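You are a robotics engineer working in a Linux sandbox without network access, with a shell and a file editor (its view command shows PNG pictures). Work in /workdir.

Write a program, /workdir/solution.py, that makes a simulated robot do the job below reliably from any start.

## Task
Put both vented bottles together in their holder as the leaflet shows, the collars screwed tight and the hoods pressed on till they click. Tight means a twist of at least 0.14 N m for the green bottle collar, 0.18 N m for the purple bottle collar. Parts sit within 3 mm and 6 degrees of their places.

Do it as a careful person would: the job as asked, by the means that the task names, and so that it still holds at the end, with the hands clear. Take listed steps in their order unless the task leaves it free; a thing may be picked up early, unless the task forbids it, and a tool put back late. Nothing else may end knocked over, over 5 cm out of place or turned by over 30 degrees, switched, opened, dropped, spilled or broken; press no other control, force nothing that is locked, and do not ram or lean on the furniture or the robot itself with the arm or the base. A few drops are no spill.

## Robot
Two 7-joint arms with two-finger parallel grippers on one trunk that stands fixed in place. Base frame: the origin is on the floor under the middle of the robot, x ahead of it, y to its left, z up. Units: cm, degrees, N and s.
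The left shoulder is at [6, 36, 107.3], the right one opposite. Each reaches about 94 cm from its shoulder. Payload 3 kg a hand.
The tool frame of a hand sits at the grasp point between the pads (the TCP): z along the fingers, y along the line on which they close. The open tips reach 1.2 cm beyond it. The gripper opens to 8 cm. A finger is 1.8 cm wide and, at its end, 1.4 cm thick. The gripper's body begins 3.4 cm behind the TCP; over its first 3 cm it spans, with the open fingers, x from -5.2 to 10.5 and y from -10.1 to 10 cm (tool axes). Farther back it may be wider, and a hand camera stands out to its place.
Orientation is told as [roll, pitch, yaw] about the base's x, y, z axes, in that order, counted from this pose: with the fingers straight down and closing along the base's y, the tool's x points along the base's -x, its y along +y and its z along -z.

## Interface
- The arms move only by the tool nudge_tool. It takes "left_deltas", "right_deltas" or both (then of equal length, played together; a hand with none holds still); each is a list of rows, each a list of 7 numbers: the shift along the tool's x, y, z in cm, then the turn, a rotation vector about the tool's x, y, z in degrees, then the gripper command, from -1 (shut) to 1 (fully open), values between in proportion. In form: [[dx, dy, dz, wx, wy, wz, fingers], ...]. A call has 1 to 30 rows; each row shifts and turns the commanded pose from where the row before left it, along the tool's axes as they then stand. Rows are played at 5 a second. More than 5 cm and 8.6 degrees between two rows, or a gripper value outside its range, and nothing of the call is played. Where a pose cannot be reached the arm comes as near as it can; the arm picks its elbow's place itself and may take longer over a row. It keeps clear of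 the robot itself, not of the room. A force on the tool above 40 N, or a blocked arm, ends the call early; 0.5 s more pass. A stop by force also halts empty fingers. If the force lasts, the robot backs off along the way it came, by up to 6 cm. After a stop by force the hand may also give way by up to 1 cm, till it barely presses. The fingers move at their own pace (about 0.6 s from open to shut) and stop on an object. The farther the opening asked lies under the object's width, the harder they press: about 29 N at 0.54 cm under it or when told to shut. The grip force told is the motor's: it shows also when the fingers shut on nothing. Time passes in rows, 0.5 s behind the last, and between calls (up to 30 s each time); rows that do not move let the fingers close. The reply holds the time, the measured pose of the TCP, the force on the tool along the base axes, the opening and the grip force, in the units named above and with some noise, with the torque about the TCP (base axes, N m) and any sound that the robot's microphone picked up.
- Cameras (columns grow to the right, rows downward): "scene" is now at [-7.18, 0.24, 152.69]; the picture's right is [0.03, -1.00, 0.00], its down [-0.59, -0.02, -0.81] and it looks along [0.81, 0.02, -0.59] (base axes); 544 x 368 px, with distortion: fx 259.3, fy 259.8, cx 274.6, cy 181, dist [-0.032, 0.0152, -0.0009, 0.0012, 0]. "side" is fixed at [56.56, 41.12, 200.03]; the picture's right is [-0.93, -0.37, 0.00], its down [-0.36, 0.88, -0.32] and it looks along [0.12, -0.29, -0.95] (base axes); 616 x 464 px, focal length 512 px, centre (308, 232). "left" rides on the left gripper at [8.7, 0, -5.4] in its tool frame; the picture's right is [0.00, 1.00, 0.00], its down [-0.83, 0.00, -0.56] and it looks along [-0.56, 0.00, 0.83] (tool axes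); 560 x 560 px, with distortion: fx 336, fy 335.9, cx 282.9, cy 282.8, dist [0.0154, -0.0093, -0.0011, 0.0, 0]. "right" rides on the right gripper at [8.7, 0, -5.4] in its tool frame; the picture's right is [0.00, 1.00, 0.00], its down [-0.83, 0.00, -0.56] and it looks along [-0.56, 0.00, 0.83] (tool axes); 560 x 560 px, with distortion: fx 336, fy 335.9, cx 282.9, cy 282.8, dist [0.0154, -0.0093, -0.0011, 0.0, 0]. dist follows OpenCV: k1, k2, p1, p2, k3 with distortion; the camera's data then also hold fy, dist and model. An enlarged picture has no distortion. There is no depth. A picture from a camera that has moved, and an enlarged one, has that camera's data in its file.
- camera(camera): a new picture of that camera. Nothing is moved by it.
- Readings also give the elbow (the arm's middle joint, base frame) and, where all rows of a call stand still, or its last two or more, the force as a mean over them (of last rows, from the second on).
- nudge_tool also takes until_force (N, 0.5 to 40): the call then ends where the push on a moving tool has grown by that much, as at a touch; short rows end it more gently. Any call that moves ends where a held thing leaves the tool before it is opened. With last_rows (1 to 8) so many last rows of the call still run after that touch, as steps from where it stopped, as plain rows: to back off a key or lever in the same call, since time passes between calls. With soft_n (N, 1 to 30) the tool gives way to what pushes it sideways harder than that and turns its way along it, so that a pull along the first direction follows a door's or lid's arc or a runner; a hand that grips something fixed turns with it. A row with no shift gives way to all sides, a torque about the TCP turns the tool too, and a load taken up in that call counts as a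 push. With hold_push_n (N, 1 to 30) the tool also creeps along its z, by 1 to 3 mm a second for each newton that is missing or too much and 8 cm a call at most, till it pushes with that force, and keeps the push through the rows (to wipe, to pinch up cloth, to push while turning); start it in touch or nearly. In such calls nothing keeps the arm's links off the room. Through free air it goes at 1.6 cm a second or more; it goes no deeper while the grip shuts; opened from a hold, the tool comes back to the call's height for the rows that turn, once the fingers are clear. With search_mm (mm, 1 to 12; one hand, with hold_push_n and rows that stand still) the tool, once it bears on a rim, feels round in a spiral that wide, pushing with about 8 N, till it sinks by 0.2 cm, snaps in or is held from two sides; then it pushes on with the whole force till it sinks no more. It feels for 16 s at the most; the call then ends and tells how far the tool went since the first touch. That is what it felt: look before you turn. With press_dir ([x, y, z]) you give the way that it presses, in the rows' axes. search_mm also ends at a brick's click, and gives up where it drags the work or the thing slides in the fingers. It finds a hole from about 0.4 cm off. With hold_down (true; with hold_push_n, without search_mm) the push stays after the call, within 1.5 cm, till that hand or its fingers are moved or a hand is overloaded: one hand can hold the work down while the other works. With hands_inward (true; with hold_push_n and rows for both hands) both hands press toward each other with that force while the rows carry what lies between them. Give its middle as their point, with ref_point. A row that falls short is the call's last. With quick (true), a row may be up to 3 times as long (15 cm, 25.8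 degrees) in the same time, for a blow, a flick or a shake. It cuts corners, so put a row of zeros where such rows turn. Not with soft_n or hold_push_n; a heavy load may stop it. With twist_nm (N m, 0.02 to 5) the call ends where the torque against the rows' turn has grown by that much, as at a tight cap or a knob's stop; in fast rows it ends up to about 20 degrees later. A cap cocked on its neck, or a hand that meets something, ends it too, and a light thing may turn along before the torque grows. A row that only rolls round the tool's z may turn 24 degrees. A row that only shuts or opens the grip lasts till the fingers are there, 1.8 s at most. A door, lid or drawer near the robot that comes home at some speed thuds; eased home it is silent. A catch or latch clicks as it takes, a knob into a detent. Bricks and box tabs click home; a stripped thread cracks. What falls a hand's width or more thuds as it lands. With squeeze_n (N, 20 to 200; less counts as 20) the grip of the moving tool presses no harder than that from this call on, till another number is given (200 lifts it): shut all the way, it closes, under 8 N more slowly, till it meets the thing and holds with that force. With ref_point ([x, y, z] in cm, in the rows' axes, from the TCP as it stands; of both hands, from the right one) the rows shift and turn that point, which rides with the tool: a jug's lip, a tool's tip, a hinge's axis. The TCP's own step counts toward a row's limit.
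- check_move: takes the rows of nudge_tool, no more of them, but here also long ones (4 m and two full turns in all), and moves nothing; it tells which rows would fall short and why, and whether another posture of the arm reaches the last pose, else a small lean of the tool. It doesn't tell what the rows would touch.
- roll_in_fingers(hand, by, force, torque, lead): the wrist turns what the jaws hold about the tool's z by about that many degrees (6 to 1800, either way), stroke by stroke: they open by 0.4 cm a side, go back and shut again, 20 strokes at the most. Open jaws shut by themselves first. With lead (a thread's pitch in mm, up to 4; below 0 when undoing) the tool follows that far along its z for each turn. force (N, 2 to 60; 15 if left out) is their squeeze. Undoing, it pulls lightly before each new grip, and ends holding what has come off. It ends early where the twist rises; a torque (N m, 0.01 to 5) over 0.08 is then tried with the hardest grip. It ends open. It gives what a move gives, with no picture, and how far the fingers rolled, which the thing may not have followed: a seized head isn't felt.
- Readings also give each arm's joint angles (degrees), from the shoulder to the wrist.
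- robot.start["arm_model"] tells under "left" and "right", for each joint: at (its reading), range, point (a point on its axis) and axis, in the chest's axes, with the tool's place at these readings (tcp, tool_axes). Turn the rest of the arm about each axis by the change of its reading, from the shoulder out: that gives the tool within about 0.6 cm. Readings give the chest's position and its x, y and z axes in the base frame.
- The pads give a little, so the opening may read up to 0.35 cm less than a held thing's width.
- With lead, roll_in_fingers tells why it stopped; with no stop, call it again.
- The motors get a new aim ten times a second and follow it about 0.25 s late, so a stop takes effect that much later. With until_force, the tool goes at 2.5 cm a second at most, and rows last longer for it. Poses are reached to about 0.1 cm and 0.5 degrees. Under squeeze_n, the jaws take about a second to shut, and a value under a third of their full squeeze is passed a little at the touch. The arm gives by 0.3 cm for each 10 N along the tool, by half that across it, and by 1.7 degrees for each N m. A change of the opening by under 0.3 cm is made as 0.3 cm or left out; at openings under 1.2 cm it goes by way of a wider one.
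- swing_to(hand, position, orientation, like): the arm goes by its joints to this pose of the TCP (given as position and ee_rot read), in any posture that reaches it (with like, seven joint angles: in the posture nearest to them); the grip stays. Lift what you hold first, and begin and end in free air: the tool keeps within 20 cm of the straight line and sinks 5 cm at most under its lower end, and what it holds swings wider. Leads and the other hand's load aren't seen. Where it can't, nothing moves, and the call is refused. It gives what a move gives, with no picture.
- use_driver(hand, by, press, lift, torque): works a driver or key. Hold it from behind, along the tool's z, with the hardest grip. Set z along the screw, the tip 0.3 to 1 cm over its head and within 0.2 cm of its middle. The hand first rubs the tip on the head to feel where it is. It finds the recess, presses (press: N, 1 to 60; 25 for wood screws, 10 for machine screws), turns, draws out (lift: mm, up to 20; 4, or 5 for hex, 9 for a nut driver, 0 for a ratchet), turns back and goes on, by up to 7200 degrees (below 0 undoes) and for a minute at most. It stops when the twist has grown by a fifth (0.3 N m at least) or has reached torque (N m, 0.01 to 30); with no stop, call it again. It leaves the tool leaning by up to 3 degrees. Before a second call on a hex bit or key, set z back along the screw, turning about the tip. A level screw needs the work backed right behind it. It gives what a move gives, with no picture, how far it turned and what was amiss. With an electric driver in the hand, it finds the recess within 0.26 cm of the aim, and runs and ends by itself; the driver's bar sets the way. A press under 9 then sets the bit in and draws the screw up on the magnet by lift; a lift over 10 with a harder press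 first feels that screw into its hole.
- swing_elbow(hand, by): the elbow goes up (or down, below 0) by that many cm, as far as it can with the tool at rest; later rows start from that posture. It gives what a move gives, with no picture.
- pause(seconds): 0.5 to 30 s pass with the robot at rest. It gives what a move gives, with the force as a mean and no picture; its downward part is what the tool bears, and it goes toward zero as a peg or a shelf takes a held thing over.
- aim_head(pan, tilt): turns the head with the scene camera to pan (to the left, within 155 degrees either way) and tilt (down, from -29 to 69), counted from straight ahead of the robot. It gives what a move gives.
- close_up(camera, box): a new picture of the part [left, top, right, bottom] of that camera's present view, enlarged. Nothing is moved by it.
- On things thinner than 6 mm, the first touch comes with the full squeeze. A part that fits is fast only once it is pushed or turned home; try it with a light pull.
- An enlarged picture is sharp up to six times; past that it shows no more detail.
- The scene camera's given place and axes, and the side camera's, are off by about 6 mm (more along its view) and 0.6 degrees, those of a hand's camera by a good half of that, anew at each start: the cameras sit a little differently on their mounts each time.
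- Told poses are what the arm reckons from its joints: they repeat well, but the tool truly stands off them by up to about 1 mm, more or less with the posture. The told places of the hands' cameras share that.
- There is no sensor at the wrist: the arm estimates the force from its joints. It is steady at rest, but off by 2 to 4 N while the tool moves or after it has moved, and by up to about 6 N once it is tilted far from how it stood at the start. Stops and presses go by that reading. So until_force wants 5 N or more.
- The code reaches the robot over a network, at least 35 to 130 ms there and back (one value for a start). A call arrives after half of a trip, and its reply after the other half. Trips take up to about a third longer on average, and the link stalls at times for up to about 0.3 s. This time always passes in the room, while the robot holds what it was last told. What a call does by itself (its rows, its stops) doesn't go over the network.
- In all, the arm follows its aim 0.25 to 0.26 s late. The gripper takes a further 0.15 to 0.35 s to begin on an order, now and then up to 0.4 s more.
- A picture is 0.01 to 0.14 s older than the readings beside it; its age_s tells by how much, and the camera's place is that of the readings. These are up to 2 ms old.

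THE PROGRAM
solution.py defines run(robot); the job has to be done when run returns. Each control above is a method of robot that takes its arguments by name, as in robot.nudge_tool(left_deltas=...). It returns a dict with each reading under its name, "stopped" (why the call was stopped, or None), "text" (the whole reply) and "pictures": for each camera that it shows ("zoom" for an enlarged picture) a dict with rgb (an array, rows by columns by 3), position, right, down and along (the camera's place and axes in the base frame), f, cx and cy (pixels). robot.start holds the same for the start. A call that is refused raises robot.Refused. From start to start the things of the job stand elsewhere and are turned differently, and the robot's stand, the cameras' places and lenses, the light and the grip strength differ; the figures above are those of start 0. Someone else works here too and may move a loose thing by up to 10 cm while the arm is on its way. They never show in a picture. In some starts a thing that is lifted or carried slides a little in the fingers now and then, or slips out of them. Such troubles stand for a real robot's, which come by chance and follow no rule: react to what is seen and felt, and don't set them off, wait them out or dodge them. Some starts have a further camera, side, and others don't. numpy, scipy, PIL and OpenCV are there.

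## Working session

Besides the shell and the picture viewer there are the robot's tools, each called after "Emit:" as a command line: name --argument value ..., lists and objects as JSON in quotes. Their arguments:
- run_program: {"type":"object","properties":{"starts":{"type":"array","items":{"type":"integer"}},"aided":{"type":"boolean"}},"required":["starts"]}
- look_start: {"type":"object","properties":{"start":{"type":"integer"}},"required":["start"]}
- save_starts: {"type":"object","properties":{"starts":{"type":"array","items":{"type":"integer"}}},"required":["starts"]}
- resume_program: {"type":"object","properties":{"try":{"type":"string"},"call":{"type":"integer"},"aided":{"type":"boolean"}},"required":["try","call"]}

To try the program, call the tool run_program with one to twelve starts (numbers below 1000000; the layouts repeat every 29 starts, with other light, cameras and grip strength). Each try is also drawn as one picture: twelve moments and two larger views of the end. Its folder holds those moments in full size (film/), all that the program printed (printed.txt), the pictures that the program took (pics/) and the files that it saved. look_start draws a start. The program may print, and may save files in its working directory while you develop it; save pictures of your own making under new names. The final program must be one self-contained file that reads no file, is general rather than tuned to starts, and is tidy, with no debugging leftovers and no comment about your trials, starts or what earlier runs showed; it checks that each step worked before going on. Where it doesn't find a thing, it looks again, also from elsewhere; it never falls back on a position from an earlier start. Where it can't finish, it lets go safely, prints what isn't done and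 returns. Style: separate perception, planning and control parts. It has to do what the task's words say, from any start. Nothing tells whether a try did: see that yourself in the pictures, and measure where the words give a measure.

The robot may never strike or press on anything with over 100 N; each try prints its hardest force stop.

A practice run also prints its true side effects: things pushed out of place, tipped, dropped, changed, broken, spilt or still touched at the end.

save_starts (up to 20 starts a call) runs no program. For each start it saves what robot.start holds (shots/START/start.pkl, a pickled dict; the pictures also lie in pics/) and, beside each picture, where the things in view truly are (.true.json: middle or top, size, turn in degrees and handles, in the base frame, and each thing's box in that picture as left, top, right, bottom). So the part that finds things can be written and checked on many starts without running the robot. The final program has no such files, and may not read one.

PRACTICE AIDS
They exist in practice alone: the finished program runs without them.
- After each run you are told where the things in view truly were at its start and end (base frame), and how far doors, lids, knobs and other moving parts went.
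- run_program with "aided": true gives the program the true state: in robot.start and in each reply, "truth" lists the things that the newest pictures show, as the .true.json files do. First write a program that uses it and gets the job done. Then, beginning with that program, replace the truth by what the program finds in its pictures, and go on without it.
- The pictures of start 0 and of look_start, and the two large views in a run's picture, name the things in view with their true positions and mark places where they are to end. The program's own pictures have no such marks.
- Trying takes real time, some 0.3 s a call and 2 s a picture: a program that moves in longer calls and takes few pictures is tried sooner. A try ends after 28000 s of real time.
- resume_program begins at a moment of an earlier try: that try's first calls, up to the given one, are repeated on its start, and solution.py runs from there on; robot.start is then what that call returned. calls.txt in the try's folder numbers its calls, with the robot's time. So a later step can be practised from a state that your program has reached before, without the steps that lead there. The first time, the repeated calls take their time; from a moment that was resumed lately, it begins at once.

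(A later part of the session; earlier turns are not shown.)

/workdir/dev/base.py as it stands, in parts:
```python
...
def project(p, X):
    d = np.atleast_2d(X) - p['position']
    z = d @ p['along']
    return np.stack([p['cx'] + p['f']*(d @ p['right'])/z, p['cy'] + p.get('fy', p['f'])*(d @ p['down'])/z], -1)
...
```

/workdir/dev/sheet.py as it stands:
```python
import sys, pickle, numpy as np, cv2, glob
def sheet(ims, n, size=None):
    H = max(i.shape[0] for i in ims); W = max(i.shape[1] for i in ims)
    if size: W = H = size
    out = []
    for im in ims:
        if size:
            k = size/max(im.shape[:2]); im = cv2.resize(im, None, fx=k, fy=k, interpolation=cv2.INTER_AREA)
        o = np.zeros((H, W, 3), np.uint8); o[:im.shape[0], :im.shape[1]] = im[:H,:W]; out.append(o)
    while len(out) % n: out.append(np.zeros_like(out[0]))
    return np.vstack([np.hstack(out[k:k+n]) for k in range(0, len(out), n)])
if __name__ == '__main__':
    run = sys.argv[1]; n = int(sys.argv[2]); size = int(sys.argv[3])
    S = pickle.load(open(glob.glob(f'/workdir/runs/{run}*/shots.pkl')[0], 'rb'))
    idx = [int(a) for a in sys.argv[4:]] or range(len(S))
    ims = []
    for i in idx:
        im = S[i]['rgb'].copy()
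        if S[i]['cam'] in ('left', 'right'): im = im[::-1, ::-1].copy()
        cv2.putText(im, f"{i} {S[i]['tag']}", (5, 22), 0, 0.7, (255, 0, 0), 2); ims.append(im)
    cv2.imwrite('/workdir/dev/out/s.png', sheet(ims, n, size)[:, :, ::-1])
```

Emit:
run_program --starts '[0]' --aided true

```text
start 0: the program ran to its end; ended at 24 s after 33 calls; force stops 0; side effects: none; picture: runs/003_start0/film.png
truly, at the start (base frame, cm): twin bottle holder middle [75.0, 1.8, 92.8], turned -65.0 degrees; tall vented bottle middle [76.0, 28.5, 98.1], turned -91.0 degrees; wide vent tube middle [76.6, 36.5, 98.1], turned 179.0 degrees; wide latex teat middle [68.4, 20.6, 93.4], turned 179.0 degrees; short vented bottle middle [78.7, -25.6, 96.6], turned -85.0 degrees; narrow vent tube middle [79.9, -33.6, 96.6], turned -175.0 degrees; narrow latex teat middle [70.5, -18.4, 93.4], turned -175.0 degrees; green bottle collar middle [75.9, 20.0, 92.5], turned 179.0 degrees; green teat hood middle [68.0, 28.6, 93.6], turned 179.0 degrees; purple bottle collar middle [77.9, -17.2, 92.5], turned -175.0 degrees; purple teat hood middle [70.7, -26.4, 93.6], turned -175.0 degrees; short bottle rack middle [74.6, -25.5, 94.7], turned -85.0 degrees; tall bottle rack middle [72.0, 28.0, 96.2], turned -91.0 degrees
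truly, at the end (base frame, cm): twin bottle holder middle [75.0, 1.8, 92.8], turned -65.0 degrees; tall vented bottle middle [76.0, 28.5, 98.1], turned -91.0 degrees; wide vent tube middle [76.6, 36.5, 98.1], turned 179.0 degrees; wide latex teat middle [68.4, 20.6, 93.4], turned 179.0 degrees; short vented bottle middle [78.7, -25.6, 96.6], turned -85.0 degrees; narrow vent tube middle [79.9, -33.6, 96.6], turned -175.0 degrees; narrow latex teat middle [70.5, -18.4, 93.4], turned -175.0 degrees; green bottle collar middle [75.9, 20.0, 92.5], turned 179.0 degrees; green teat hood middle [68.0, 28.6, 93.6], turned 179.0 degrees; purple bottle collar middle [77.9, -17.2, 92.5], turned -175.0 degrees; purple teat hood middle [70.7, -26.4, 93.6], turned -175.0 degrees; tall bottle rack middle [72.0, 28.0, 96.2], turned -91.0 degrees; short bottle rack middle [74.6, -25.5, 94.7], turned -85.0 degrees; bottle leaflet middle [91.5, 38.5, 104.3], turned -90.0 degrees; coffee bean dish middle [94.0, -18.0, 93.3], turned -90.0 degrees; puree pot middle [93.0, 5.0, 93.5], turned -90.0 degrees
nt angles', 'left_elbow', 'right_position', 'right_ee_rot', 'right_wrist_force', 'right_ft_torque', 'right_grip_width', 'right_gripper_force', 'right_joint angles', 'right_elbow', "left joints allow a turn about the tool's z of", 'chest position', 'chest axes', 'head pan, tilt', 'truth', 'pictures'])
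time_s: 1.2
left_position: [62.0, 21.99, 120.05]
left_ee_rot: [-0.1, 0.0, -0.2]
left_wrist_force: [0.6, 2.1, 1.8]
left_ft_torque: [-0.09, 0.12, 0.03]
left_grip_width: 8.0
left_gripper_force: 0.1
left_joint angles: [9.2, 2.7, 5.0, 96.2, -0.2, 81.1, 14.0]
left_elbow: [15.5, 33.69, 138.5]
right_position: [50.27, -21.33, 122.09]
right_ee_rot: [0.0, 0.0, 0.0]
right_wrist_force: [0.1, 0.0, -0.6]
right_ft_torque: [0.0, 0.01, -0.04]
right_grip_width: 8.0
right_gripper_force: 0.1
right_joint angles: [6.5, -17.2, 10.1, 114.8, 3.0, 82.1, 15.7]
right_elbow: [4.31, -34.7, 139.92]
left joints allow a turn about the tool's z of: [220.0, -100.0]
chest position: [-0.05, -0.0, 107.28]
chest axes: [[1.0, 0.0, 0.0003], [0.0, 1.0, 0.0], [-0.0003, 0.0, 1.0]]
head pan, tilt: [1.5, 36.0]
[]
dict_keys(['stopped', 'text', 'taken', 'truth', 'pictures']) taken {'position': array([ 53.3 ,  22.01, 125.46]), 'right': array([ 0.,  1., -0.]), 'down': array([ 0.83, -0.  ,  0.56]), 'along': array([ 0.56, -0.  , -0.83]), 'f': 336.0, 'cx': 282.9, 'cy': 282.8, 'fy': 335.9, 'dist': array([ 0.02, -0.01, -0.  ,  0.  ,  0.  ]), 'model': 'radial', 'age_s': 0.046}
 t 2.8 left [59.96, 26.96, 109.98] [-0.1, -35.0, 0.1] F [1.1, 2.2, -0.4] T [-0.15, 0.13, 0.1] w 8.0 0.0 J [4.0, -13.3, 5.0, 142.1, -14.1, 17.0, 21.5]
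 t 5.0 right [62.0, -24.96, 107.98] [-0.2, -34.8, -0.1] F [-0.1, 0.0, -1.8] T [-0.01, -0.3, 0.42] w 8.0 0.0 J [-2.4, -7.6, 12.7, 138.8, -18.1, 15.0, 26.9]
 t 9.2 right [69.92, 2.02, 108.08] [0.1, 0.0, 0.0] F [-1.6, -0.4, 0.5] T [0.07, -0.12, 0.1] w 8.0 0.1 J [18.3, 40.8, 20.9, 59.3, -13.6, 82.0, 36.4]
 t 11.7 right [60.15, -7.91, 117.92] [-0.1, 0.1, 0.1] F [-1.7, 0.0, -1.0] T [0.01, -0.18, 0.05] w 8.0 0.0 J [7.0, 9.6, 22.5, 91.2, -3.8, 80.2, 29.8]
 t 15.7 right [59.94, -8.01, 118.14] [0.1, 0.2, 90.0] F [-3.6, -0.3, 0.8] T [0.02, -0.29, 0.1] w 8.0 0.0 J [2.4, 9.4, 27.5, 91.5, -4.5, 80.4, -59.6]
 t 19.2 left [60.05, 23.98, 116.01] [0.0, -50.1, -90.0] F [-2.2, 0.9, -3.5] T [-0.21, -0.04, 0.51] w 8.0 0.1 J [10.3, -1.9, -12.6, 115.1, 51.4, 76.8, -109.4]
 t 22.4 right [59.97, -8.04, 117.91] [0.2, -0.3, -0.1] F [-0.1, 1.1, -0.7] T [-0.09, -0.09, 0.2] w 8.0 0.0 J [7.8, 8.6, 21.3, 92.4, -3.1, 79.2, 29.5]
```

```bash
cd /workdir; python3 dev/sheet.py 003 4 480 0 1 2 3 4 5 6 7 8 9 10 11
```

```text
(no output)
```

View /workdir/dev/out/s.png

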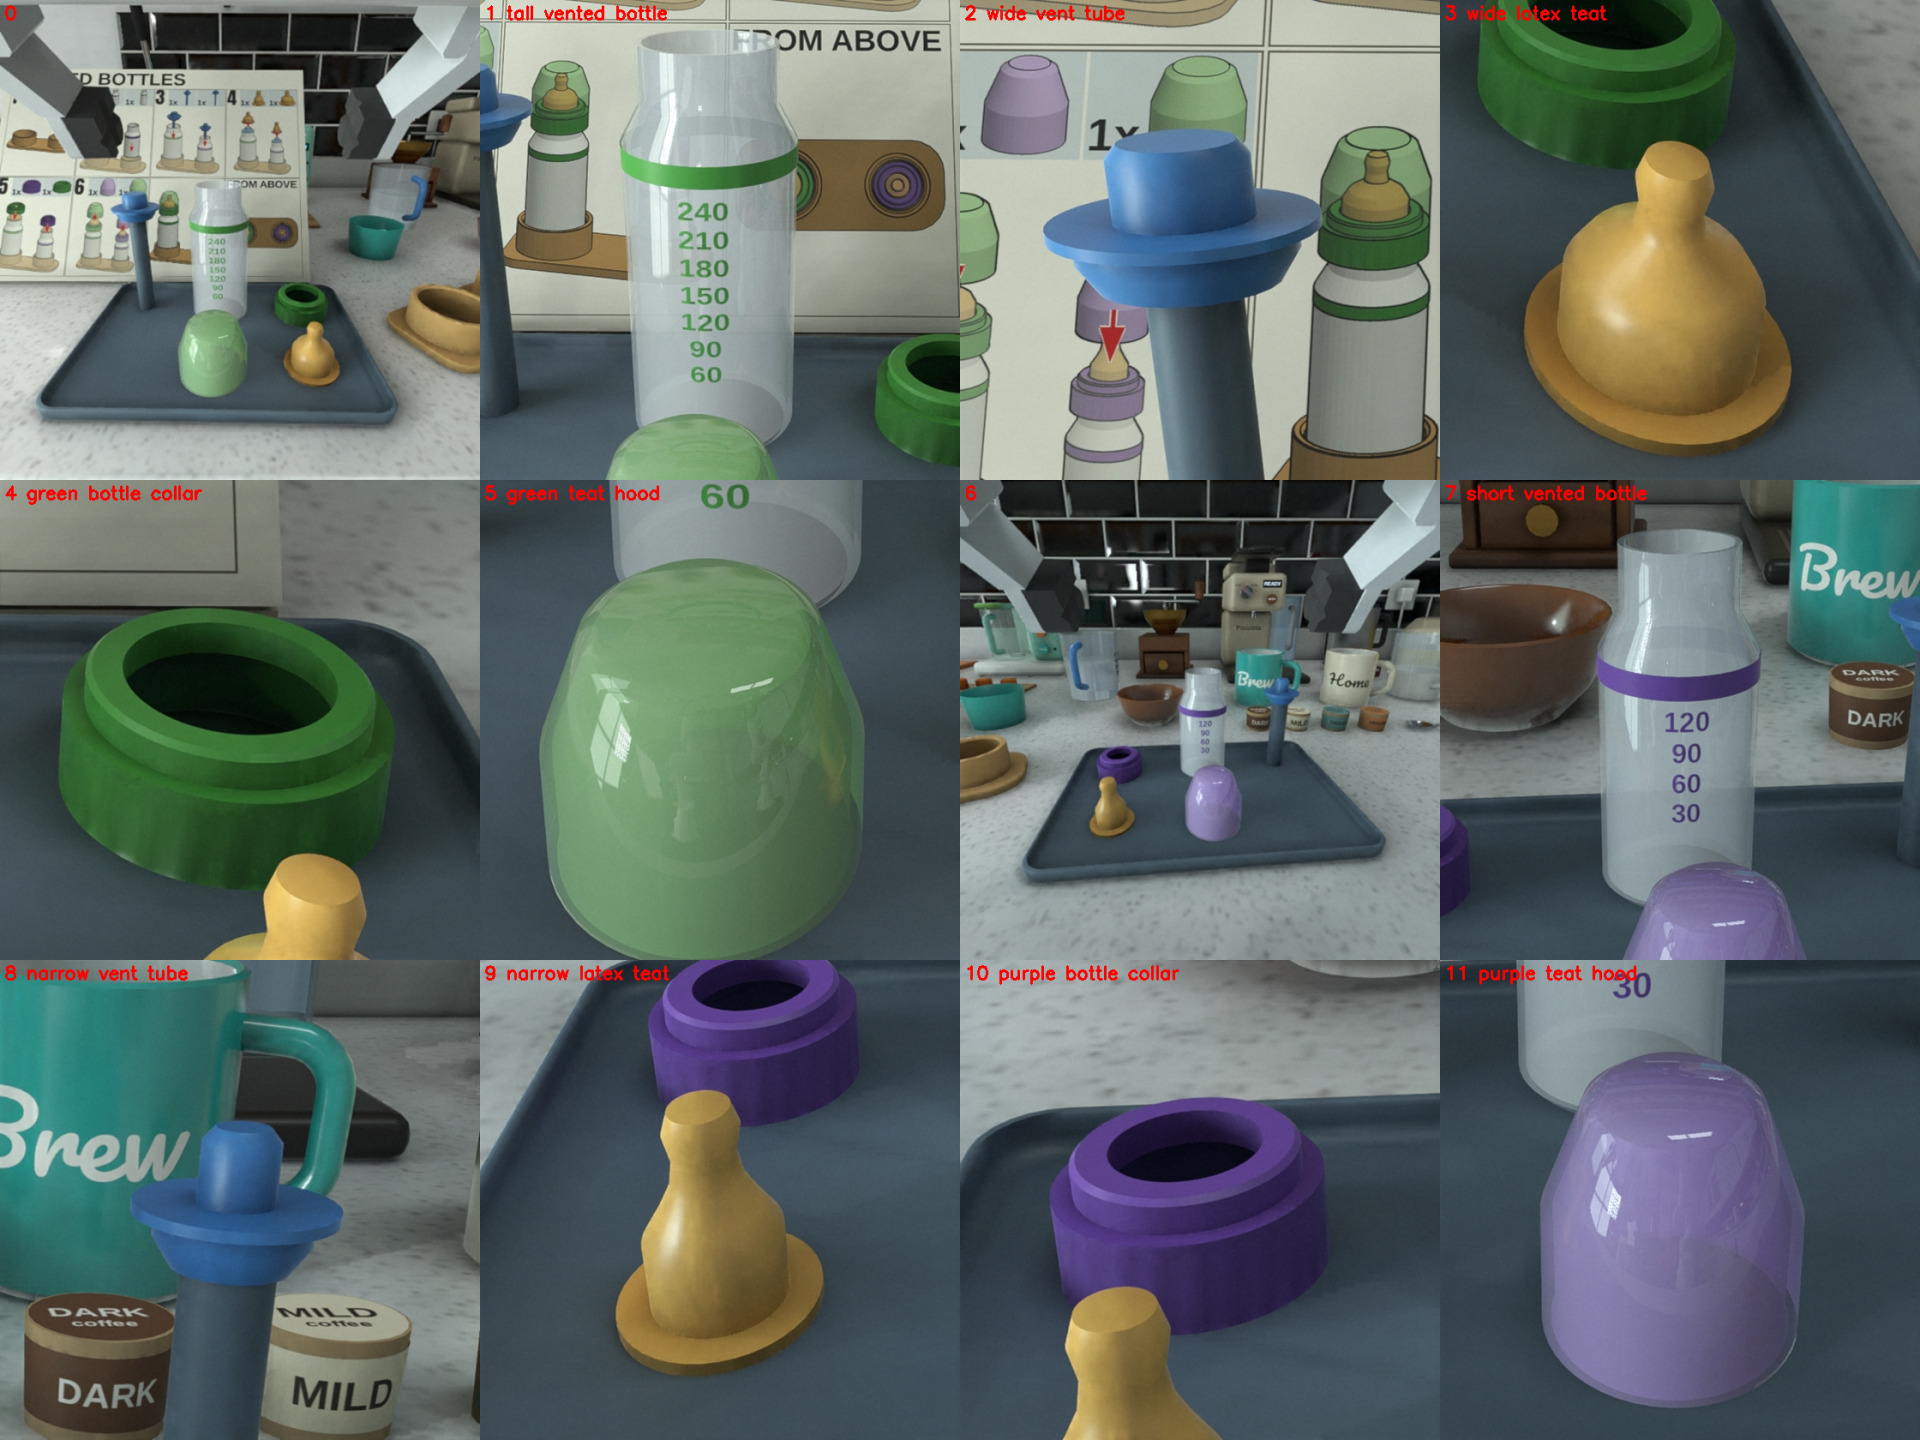

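```bash
cd /workdir; python3 dev/sheet.py 003 4 480 12 13 15 16 17 18 19 20 21; head -c 1500 runs/003_start0/printed.txt; ls runs/003_start0
```

```text
dict_keys(['stopped', 'text', 'time_s', 'left_position', 'left_ee_rot', 'left_wrist_force', 'left_ft_torque', 'left_grip_width', 'left_gripper_force', 'left_joint angles', 'left_elbow', 'right_position', 'right_ee_rot', 'right_wrist_force', 'right_ft_torque', 'right_grip_width', 'right_gripper_force', 'right_joint angles', 'right_elbow', "left joints allow a turn about the tool's z of", 'chest position', 'chest axes', 'head pan, tilt', 'truth', 'pictures'])
time_s: 1.2
left_position: [62.0, 21.99, 120.05]
left_ee_rot: [-0.1, 0.0, -0.2]
left_wrist_force: [0.6, 2.1, 1.8]
left_ft_torque: [-0.09, 0.12, 0.03]
left_grip_width: 8.0
left_gripper_force: 0.1
left_joint angles: [9.2, 2.7, 5.0, 96.2, -0.2, 81.1, 14.0]
left_elbow: [15.5, 33.69, 138.5]
right_position: [50.27, -21.33, 122.09]
right_ee_rot: [0.0, 0.0, 0.0]
right_wrist_force: [0.1, 0.0, -0.6]
right_ft_torque: [0.0, 0.01, -0.04]
right_grip_width: 8.0
right_gripper_force: 0.1
right_joint angles: [6.5, -17.2, 10.1, 114.8, 3.0, 82.1, 15.7]
right_elbow: [4.31, -34.7, 139.92]
left joints allow a turn about the tool's z of: [220.0, -100.0]
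chest position: [-0.05, -0.0, 107.28]
chest axes: [[1.0, 0.0, 0.0003], [0.0, 1.0, 0.0], [-0.0003, 0.0, 1.0]]
head pan, tilt: [1.5, 36.0]
[]
dict_keys(['stopped', 'text', 'taken', 'truth', 'pictures']) taken {'position': array([ 53.3 ,  22.01, 125.46]), 'right': array([ 0.,  1., -0.]), 'down': array([ 0.83, -0.  ,  0.56]), 'along': array([ 0.56, -0.  , -0.83]), 'f': 336.0, 'cx': 282.9, 'cy': 282.8,calls.txt
film
film.png
pics
printed.txt
shots.pkl
solution.py
```

View /workdir/dev/out/s.png

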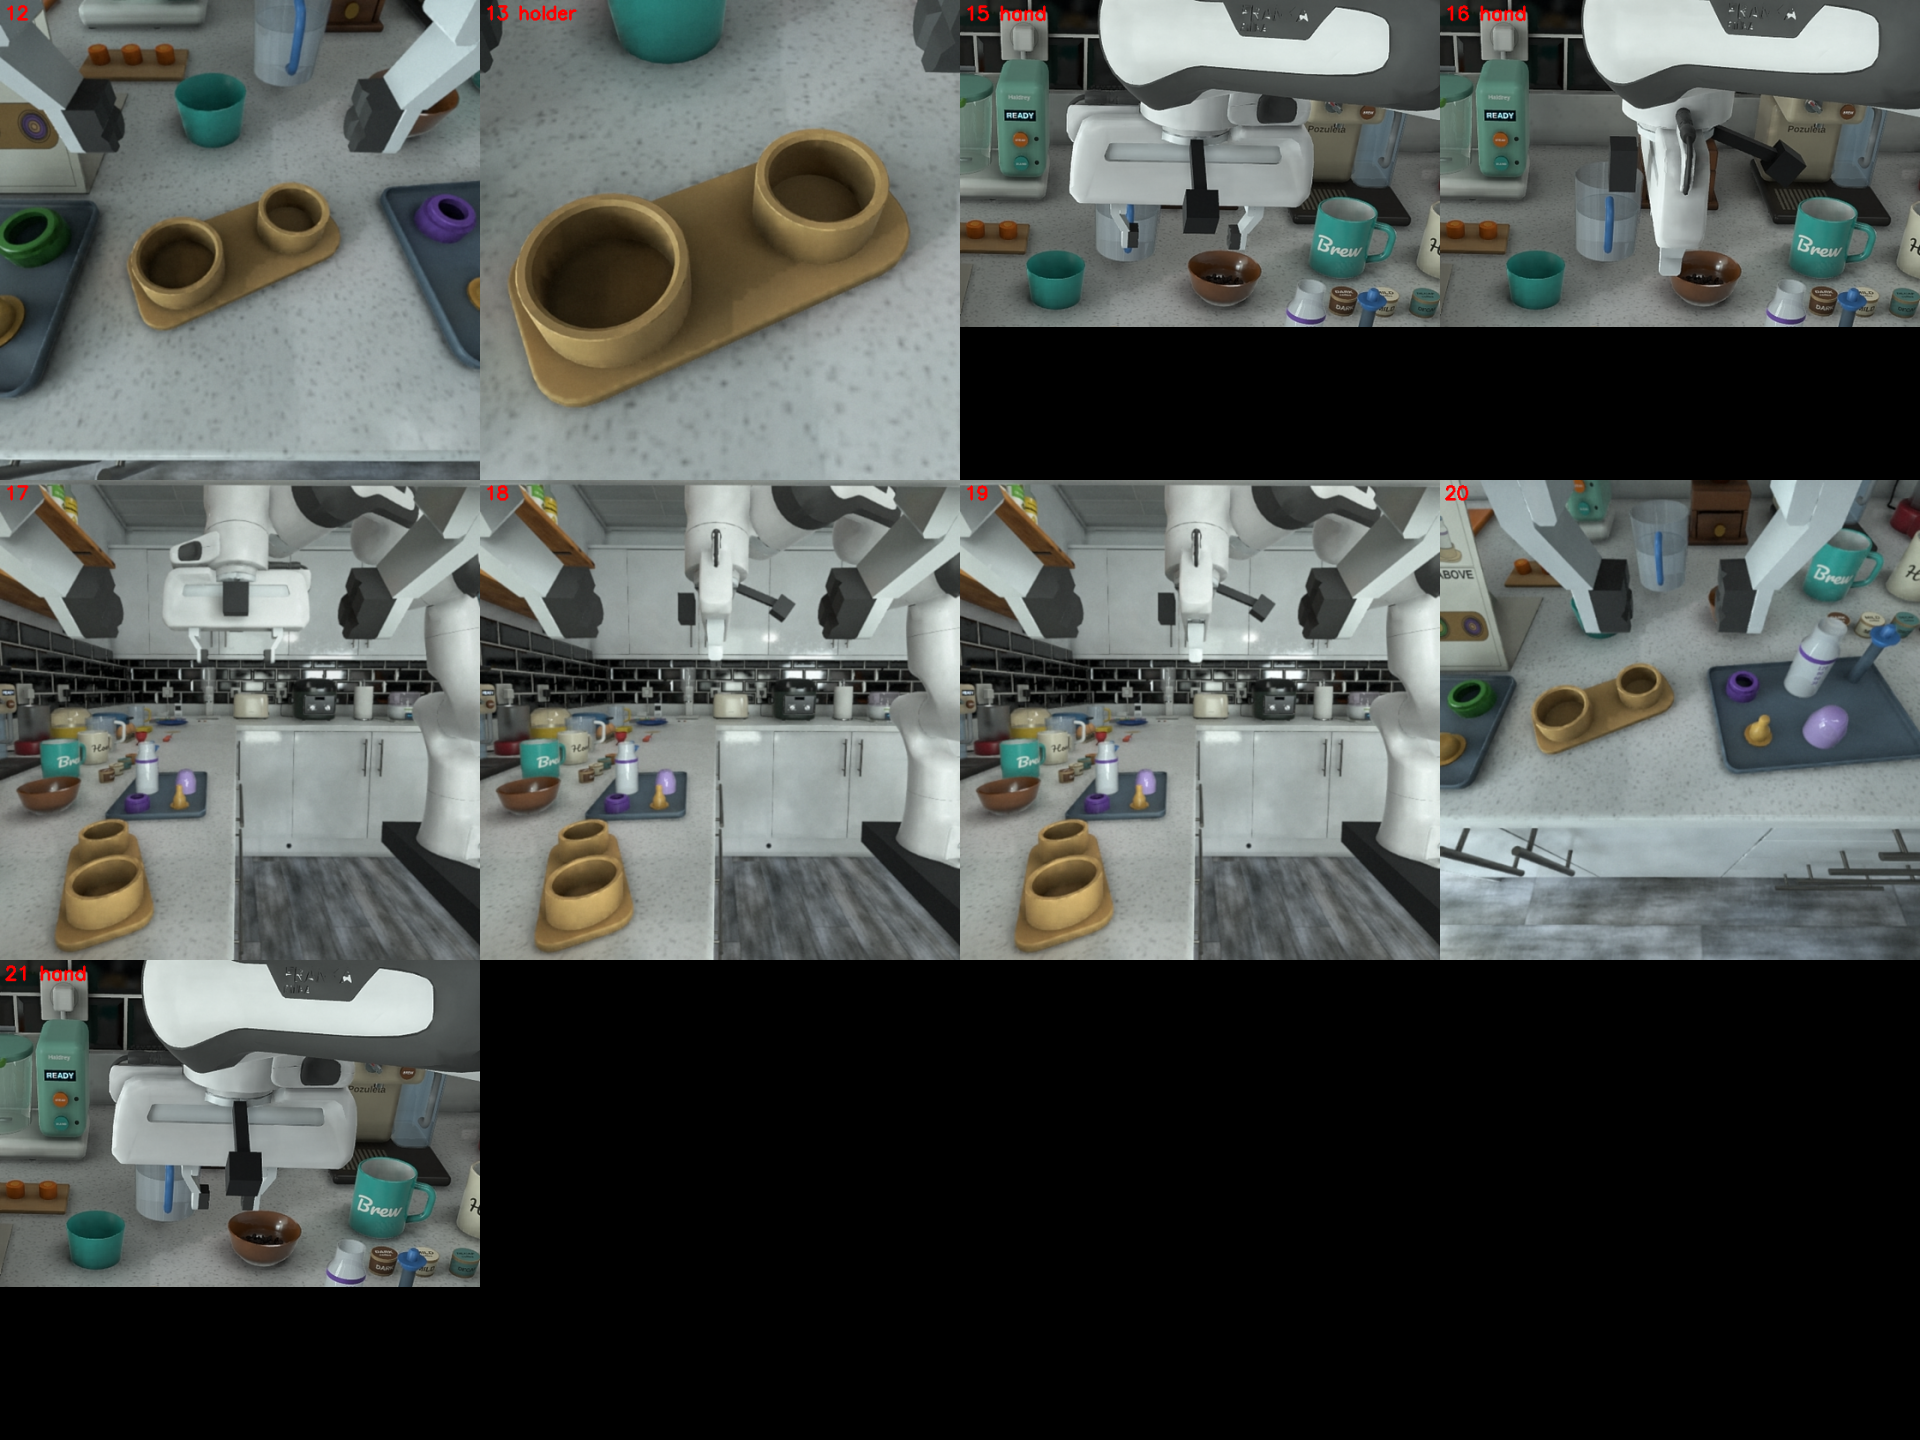

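```bash
cd /workdir; ls dev runs; cat > /tmp/a.py <<'EOF'
import pickle, numpy as np
np.set_printoptions(precision=4, suppress=True, linewidth=160)
S = pickle.load(open('runs/003_start0/shots.pkl','rb'))
for i in (0,1,2,12,13,15): print(i, {k:v for k,v in S[i].items() if k not in ('rgb','truth','read')}, S[i]['rgb'].shape)
print(S[1]['truth'])
for i in range(15):
    s = pickle.load(open(f'shots/{i}/start.pkl','rb'))
    print(i, [(c, p['f'], p['cx'], p['cy'], p['rgb'].shape[:2], np.array(p.get('dist',[0]))[:2], p.get('model')) for c,p in s['pictures'].items() if c in ('left','right')][:1], s['pictures']['scene']['f'], s['pictures']['left']['position']-np.array(s['left_position']), s['pictures']['left']['along'])
EOF
python3 /tmp/a.py
```

```text
dev:
base.py
e1.py
out
sheet.py

runs:
002_start0
003_start0
0 {'position': array([ 49.76,  26.98, 109.46]), 'right': array([ 0.0003,  1.    , -0.    ]), 'down': array([ 0.3558, -0.0001,  0.9345]), 'along': array([ 0.9345, -0.0003, -0.3558]), 'f': 336.0, 'cx': 282.9, 'cy': 282.8, 'fy': 335.9, 'dist': array([ 0.0154, -0.0093, -0.0011,  0.    ,  0.    ]), 'model': 'radial', 'age_s': 0.039, 'tag': '', 'cam': 'left'} (560, 560, 3)
1 {'position': array([ 49.76,  27.  , 109.45]), 'right': array([ 0.    ,  1.    , -0.0001]), 'down': array([0.3565, 0.0001, 0.9342]), 'along': array([ 0.9342, -0.0001, -0.3565]), 'f': 1002.3, 'cx': 229.1, 'cy': 326.6, 'age_s': 0.042, 'tag': 'tall vented bottle', 'cam': 'left'} (560, 560, 3)
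2 {'position': array([ 49.78,  27.  , 109.44]), 'right': array([-0.0001,  1.    , -0.    ]), 'down': array([0.3571, 0.0001, 0.934 ]), 'along': array([ 0.934 ,  0.0001, -0.3571]), 'f': 1929.4, 'cx': -379.5, 'cy': 97.8, 'age_s': 0.046, 'tag': 'wide vent tube', 'cam': 'left'} (560, 560, 3)
12 {'position': array([ 61.3 ,   2.01, 113.48]), 'right': array([0.0015, 1.    , 0.0025]), 'down': array([ 0.8272, -0.0026,  0.5619]), 'along': array([ 0.5619,  0.0011, -0.8272]), 'f': 336.0, 'cx': 282.9, 'cy': 282.8, 'fy': 335.9, 'dist': array([ 0.0154, -0.0093, -0.0011,  0.    ,  0.    ]), 'model': 'radial', 'age_s': 0.046, 'tag': '', 'cam': 'right'} (560, 560, 3)
13 {'position': array([ 61.32,   2.05, 113.43]), 'right': array([0.0009, 1.    , 0.0024]), 'down': array([ 0.8275, -0.0021,  0.5614]), 'along': array([ 0.5614,  0.0014, -0.8275]), 'f': 632.9, 'cx': 287.1, 'cy': 288.5, 'age_s': 0.016, 'tag': 'holder', 'cam': 'right'} (560, 560, 3)
15 {'position': array([ -7.17,   0.25, 152.69]), 'right': array([ 0.0258, -0.9997,  0.    ]), 'down': array([-0.5883, -0.0152, -0.8085]), 'along': array([ 0.8082,  0.0208, -0.5885]), 'f': 953.1, 'cx': 139.2, 'cy': 405.2, 'age_s': 0.019, 'tag': 'hand', 'cam': 'scene'} (371, 544, 3)
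[{'name': 'twin bottle holder', 'centre': [75.0, 1.8, 92.8], 'size': [19.0, 8.4, 3.6], 'yaw': -65.0, 'tilt': 0, 'foot_top_z': [91.0, 94.6]}, {'name': 'tall vented bottle', 'centre': [76.0, 28.5, 98.1], 'size': [5.6, 5.6, 13.5], 'yaw': -91.0, 'tilt': 0, 'foot_top_z': [91.4, 104.9]}, {'name': 'wide vent tube', 'centre': [76.6, 36.5, 98.1], 'size': [4.4, 4.4, 11.6], 'yaw': 179.0, 'tilt': 0, 'foot_top_z': [92.3, 103.9]}, {'name': 'wide latex teat', 'centre': [68.4, 20.6, 93.4], 'size': [4.4, 4.4, 4.0], 'yaw': 179.0, 'tilt': 0, 'foot_top_z': [91.4, 95.4]}, {'name': 'short vented bottle', 'centre': [78.7, -25.6, 96.6], 'size': [4.6, 4.6, 10.5], 'yaw': -85.0, 'tilt': 0, 'foot_top_z': [91.4, 101.9]}, {'name': 'narrow vent tube', 'centre': [79.9, -33.6, 96.6], 'size': [3.4, 3.4, 8.6], 'yaw': -175.0, 'tilt': 0, 'foot_top_z': [92.3, 100.9]}, {'name': 'narrow latex teat', 'centre': [70.5, -18.4, 93.4], 'size': [3.4, 3.4, 4.0], 'yaw': -175.0, 'tilt': 0, 'foot_top_z': [91.4, 95.4]}, {'name': 'green bottle collar', 'centre': [75.9, 20.0, 92.5], 'size': [5.4, 5.4, 2.2], 'yaw': 179.0, 'tilt': 0, 'foot_top_z': [91.4, 93.6]}, {'name': 'green teat hood', 'centre': [68.0, 28.6, 93.6], 'size': [5.4, 5.4, 4.5], 'yaw': 179.0, 'tilt': 0, 'foot_top_z': [91.4, 95.9]}, {'name': 'purple bottle collar', 'centre': [77.9, -17.2, 92.5], 'size': [4.4, 4.4, 2.2], 'yaw': -175.0, 'tilt': 0, 'foot_top_z': [91.4, 93.6]}, {'name': 'purple teat hood', 'centre': [70.7, -26.4, 93.6], 'size': [4.4, 4.4, 4.5], 'yaw': -175.0, 'tilt': 0, 'foot_top_z': [91.4, 95.9]}, {'name': 'tall bottle rack', 'centre': [72.0, 28.0, 96.2], 'size': [25.0, 17.0, 10.5], 'yaw': -91.0, 'tilt': 0, 'foot_top_z': [91.0, 101.5]}, {'name': 'bottle leaflet', 'centre': [91.5, 38.5, 104.3], 'size': [42.0, 19.3, 26.5], 'yaw': -90.0, 'tilt': 0, 'foot_top_z':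 [91.0, 117.5]}, {'name': 'short bottle rack', 'centre': [74.6, -25.5, 94.7], 'size': [25.0, 17.0, 7.5], 'yaw': -85.0, 'tilt': 0, 'foot_top_z': [91.0, 98.5]}, {'name': 'puree pot', 'centre': [93.0, 5.0, 93.5], 'size': [8.0, 8.0, 5.0], 'yaw': -90.0, 'tilt': 0, 'foot_top_z': [91.0, 96.0]}]
0 [('right', 336.0, 282.9, 282.8, (560, 560), array([ 0.0154, -0.0093]), 'radial')] 259.3 [-8.65  0.01  5.38] [ 0.5628 -0.0015 -0.8267]
1 [('right', 336.0, 282.9, 282.8, (560, 560), array([ 0.0154, -0.0093]), 'radial')] 215.5 [-8.65  0.01  5.37] [ 0.5633  0.0009 -0.8263]
2 [('right', 336.0, 282.9, 282.8, (560, 560), array([ 0.0154, -0.0093]), 'radial')] 222.6 [-8.65 -0.01  5.41] [ 0.5606  0.0007 -0.8281]
3 [('right', 336.0, 282.9, 282.8, (560, 560), array([ 0.0154, -0.0093]), 'radial')] 232.8 [-8.65  0.05  5.39] [ 0.561  -0.0017 -0.8278]
4 [('right', 336.0, 282.9, 282.8, (560, 560), array([ 0.0154, -0.0093]), 'radial')] 226.8 [-8.63  0.04  5.4 ] [ 0.5617 -0.0007 -0.8273]
5 [('right', 336.0, 282.9, 282.8, (560, 560), array([ 0.0154, -0.0093]), 'radial')] 278.0 [-8.67  0.    5.43] [ 0.5605 -0.0005 -0.8282]
6 [('right', 336.0, 282.9, 282.8, (560, 560), array([ 0.0154, -0.0093]), 'radial')] 256.7 [-8.64  0.02  5.38] [ 0.5628 -0.0009 -0.8265]
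7 [('right', 336.0, 282.9, 282.8, (560, 560), array([ 0.0154, -0.0093]), 'radial')] 291.7 [-8.69 -0.01  5.41] [ 0.5623 -0.0003 -0.827 ]
8 [('right', 336.0, 282.9, 282.8, (560, 560), array([ 0.0154, -0.0093]), 'radial')] 211.5 [-8.63 -0.04  5.37] [ 0.5606  0.0014 -0.8281]
9 [('right', 336.0, 282.9, 282.8, (560, 560), array([ 0.0154, -0.0093]), 'radial')] 264.5 [-8.64  0.02  5.43] [ 0.5624 -0.0005 -0.8268]
10 [('right', 336.0, 282.9, 282.8, (560, 560), array([ 0.0154, -0.0093]), 'radial')] 209.3 [-8.66  0.02  5.41] [ 0.5628  0.0005 -0.8266]
11 [('right', 336.0, 282.9, 282.8, (560, 560), array([ 0.0154, -0.0093]), 'radial')] 251.4 [-8.64  0.    5.4 ] [ 0.5605 -0.0014 -0.8281]
12 [('right', 336.0, 282.9, 282.8, (560, 560), array([ 0.0154, -0.0093]), 'radial')] 257.9 [-8.66  0.01  5.39] [ 0.5633 -0.0006 -0.8263]
13 [('right', 336.0, 282.9, 282.8, (560, 560), array([ 0.0154, -0.0093]), 'radial')] 239.0 [-8.66 -0.02  5.41] [ 0.5624  0.0003 -0.8269]
14 [('right', 336.0, 282.9, 282.8, (560, 560), array([ 0.0154, -0.0093]), 'radial')] 252.3 [-8.67 -0.01  5.4 ] [ 0.5622  0.0022 -0.827 ]
```

```bash
cd /workdir; cat > dev/rect.py <<'EOF'
import pickle, numpy as np, cv2, sys
sys.path.insert(0,'dev')
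from base import project
from sheet import sheet
def rect(p, c, z0, zr, half, k):
    v = np.array([c[0],c[1],0]) - np.array([*p['position'][:2],0]); v/=np.linalg.norm(v)
    u = np.array([v[1],-v[0],0])
    xs = np.arange(-half,half,1/k); zs = np.arange(zr[1],zr[0],-1/k)
    X,Z = np.meshgrid(xs,zs)
    P = np.array([c[0],c[1],z0]) + X[...,None]*u + Z[...,None]*np.array([0,0,1.])
    uv = project(p,P.reshape(-1,3)).reshape(*X.shape,2).astype(np.float32)
    im = cv2.remap(p['rgb'],uv[...,0],uv[...,1],cv2.INTER_CUBIC)
    im = np.clip(255*(im/255.)**0.7,0,255).astype(np.uint8)
    ov = im.copy()
    for x in np.arange(-np.floor(half),half,0.5):
        cv2.line(ov,(int(round((x+half)*k)),0),(int(round((x+half)*k)),im.shape[0]),(255,0,0) if x%1==0 else (255,255,0),1)
        if x%1==0: cv2.putText(im,'%g'%x,(int((x+half)*k)+2,12),0,0.45,(255,0,0),1)
    for z in np.arange(np.ceil(zr[0]),zr[1],0.5):
        y=int(round((zr[1]-z)*k)); cv2.line(ov,(0,y),(im.shape[1],y),(255,0,0) if z%1==0 else (255,255,0),1)
        if z%1==0: cv2.putText(im,'%g'%z,(2,y-2),0,0.45,(255,0,0),1)
    return cv2.addWeighted(im,0.7,ov,0.3,0)
if __name__=='__main__':
    S = pickle.load(open('runs/003_start0/shots.pkl','rb'))
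    ims=[]
    for i in (2,3,4,5,8,9,10,11):
        p=S[i]; t=[t for t in p['truth'] if t['name']==p['tag']][0]
        z0=t['foot_top_z'][0]; h=t['size'][2]
        zr=(h-5,h+1) if 'tube' in p['tag'] else (-0.7,5.3)
        ims.append(rect(p,t['centre'],z0,zr,3.3,75))
    cv2.imwrite('dev/out/s.png',sheet(ims,4)[:,:,::-1])
    ims=[]
    for i in (1,7):
        p=S[i]; t=[t for t in p['truth'] if t['name']==p['tag']][0]
        ims.append(rect(p,t['centre'],91.4,(-0.5,14.2),3.5,60))
    cv2.imwrite('dev/out/s2.png',sheet(ims,2)[:,:,::-1])
EOF
python3 dev/rect.py
```

```text
(no output)
```

View /workdir/dev/out/s.png

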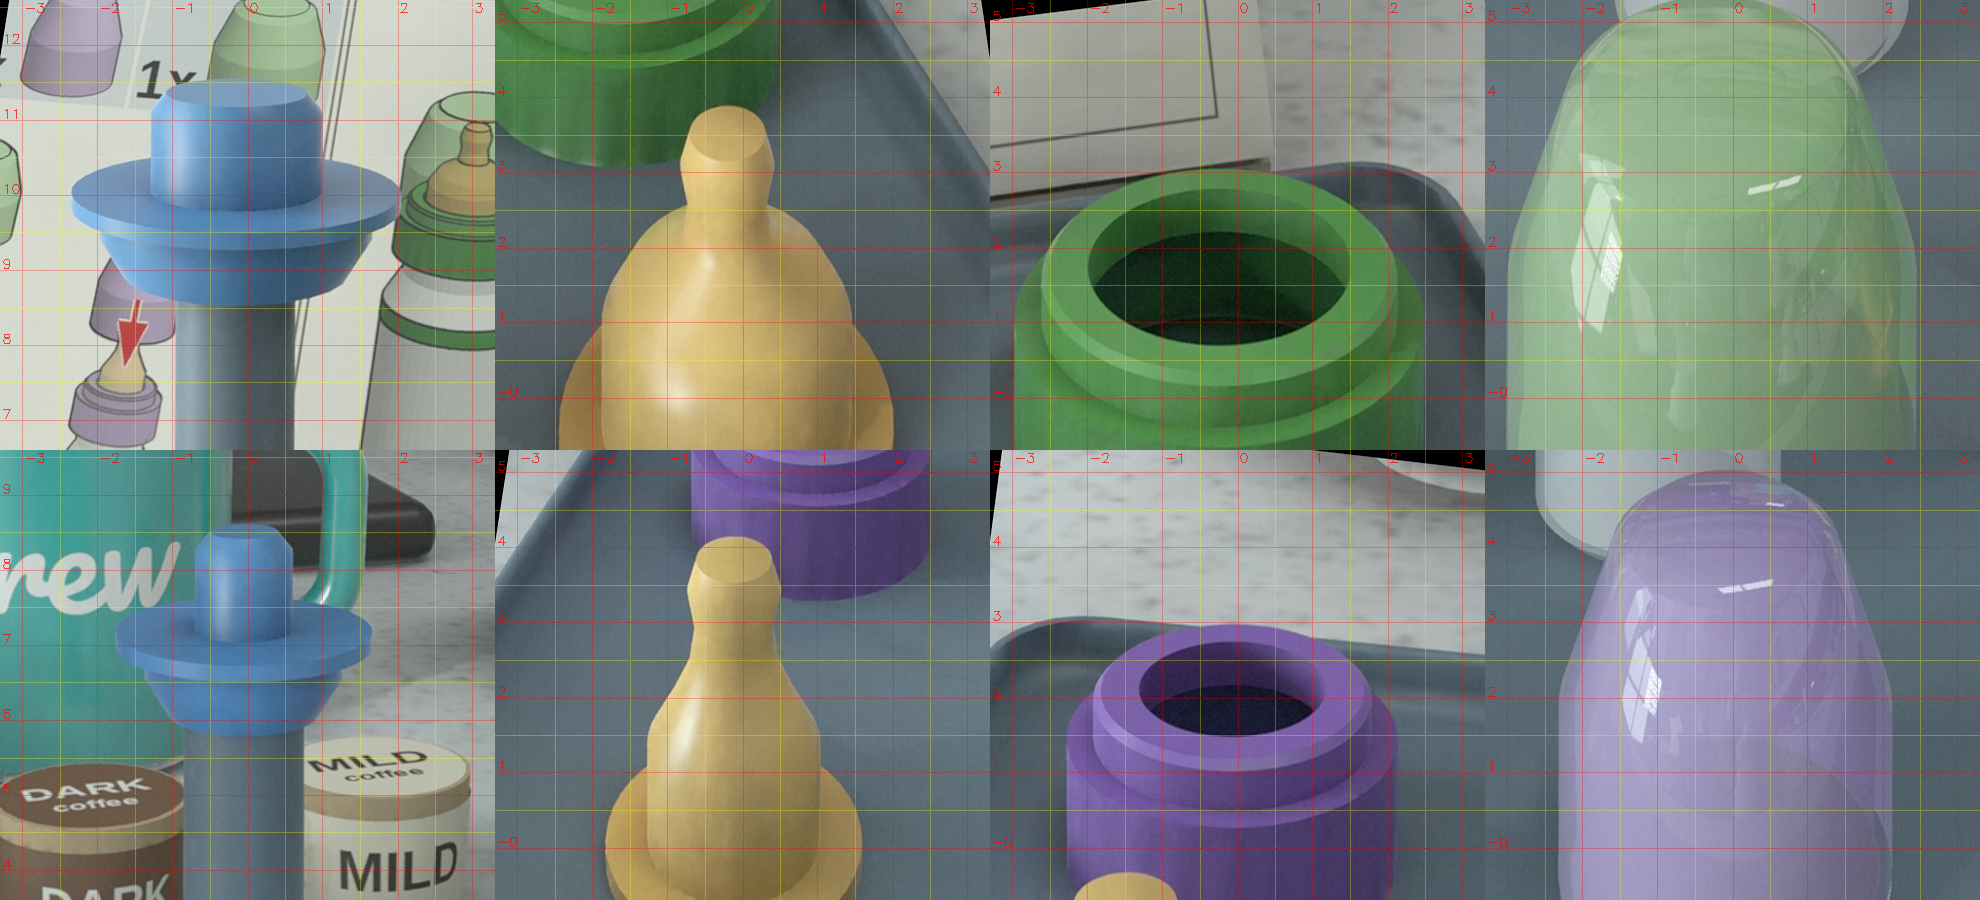

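View /workdir/dev/out/s2.png

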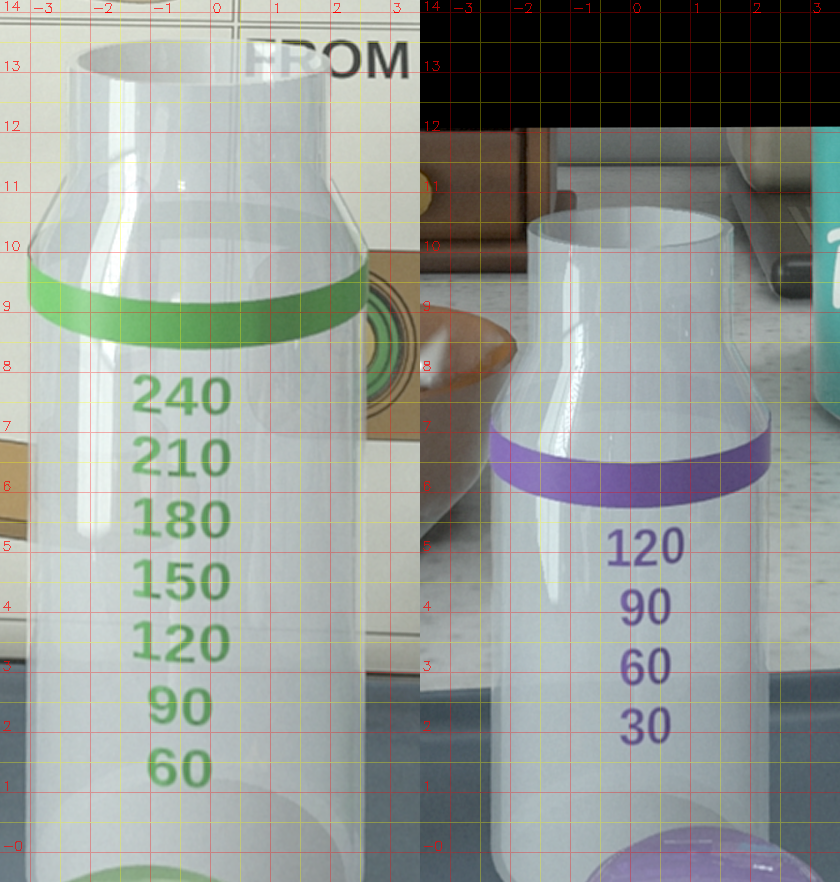

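```bash
cd /workdir; cat > /tmp/a.py <<'EOF'
import pickle, numpy as np, cv2, sys
sys.path.insert(0,'dev')
from base import project
S = pickle.load(open('runs/003_start0/shots.pkl','rb'))
p=S[13]; k=50; out=[]
a=np.radians(-65); u=np.array([np.cos(a),np.sin(a),0]); v=np.array([-np.sin(a),np.cos(a),0])
for z in (94.6,91.6):
    X,Y=np.meshgrid(np.arange(-10.5,10.5,1/k),np.arange(5,-5,-1/k))
    P=np.array([75,1.8,z])+X[...,None]*u+Y[...,None]*v
    uv=project(p,P.reshape(-1,3)).reshape(*X.shape,2).astype(np.float32)
    im=cv2.remap(p['rgb'],uv[...,0],uv[...,1],cv2.INTER_CUBIC)
    im = np.clip(255*(im/255.)**0.7,0,255).astype(np.uint8); ov=im.copy()
    for x in range(-10,11):
        cv2.line(ov,(int((x+10.5)*k),0),(int((x+10.5)*k),999),(255,0,0),1); cv2.putText(im,str(x),(int((x+10.5)*k)+2,12),0,0.45,(255,0,0),1)
    for y in range(-4,5):
        cv2.line(ov,(0,int((5-y)*k)),(2000,int((5-y)*k)),(255,0,0),1); cv2.putText(im,str(y),(2,int((5-y)*k)),0,0.45,(255,0,0),1)
    out.append(cv2.addWeighted(im,.7,ov,.3,0))
cv2.imwrite('dev/out/s.png',np.vstack(out)[:,:,::-1])
EOF
python3 /tmp/a.py
```

```text
(no output)
```

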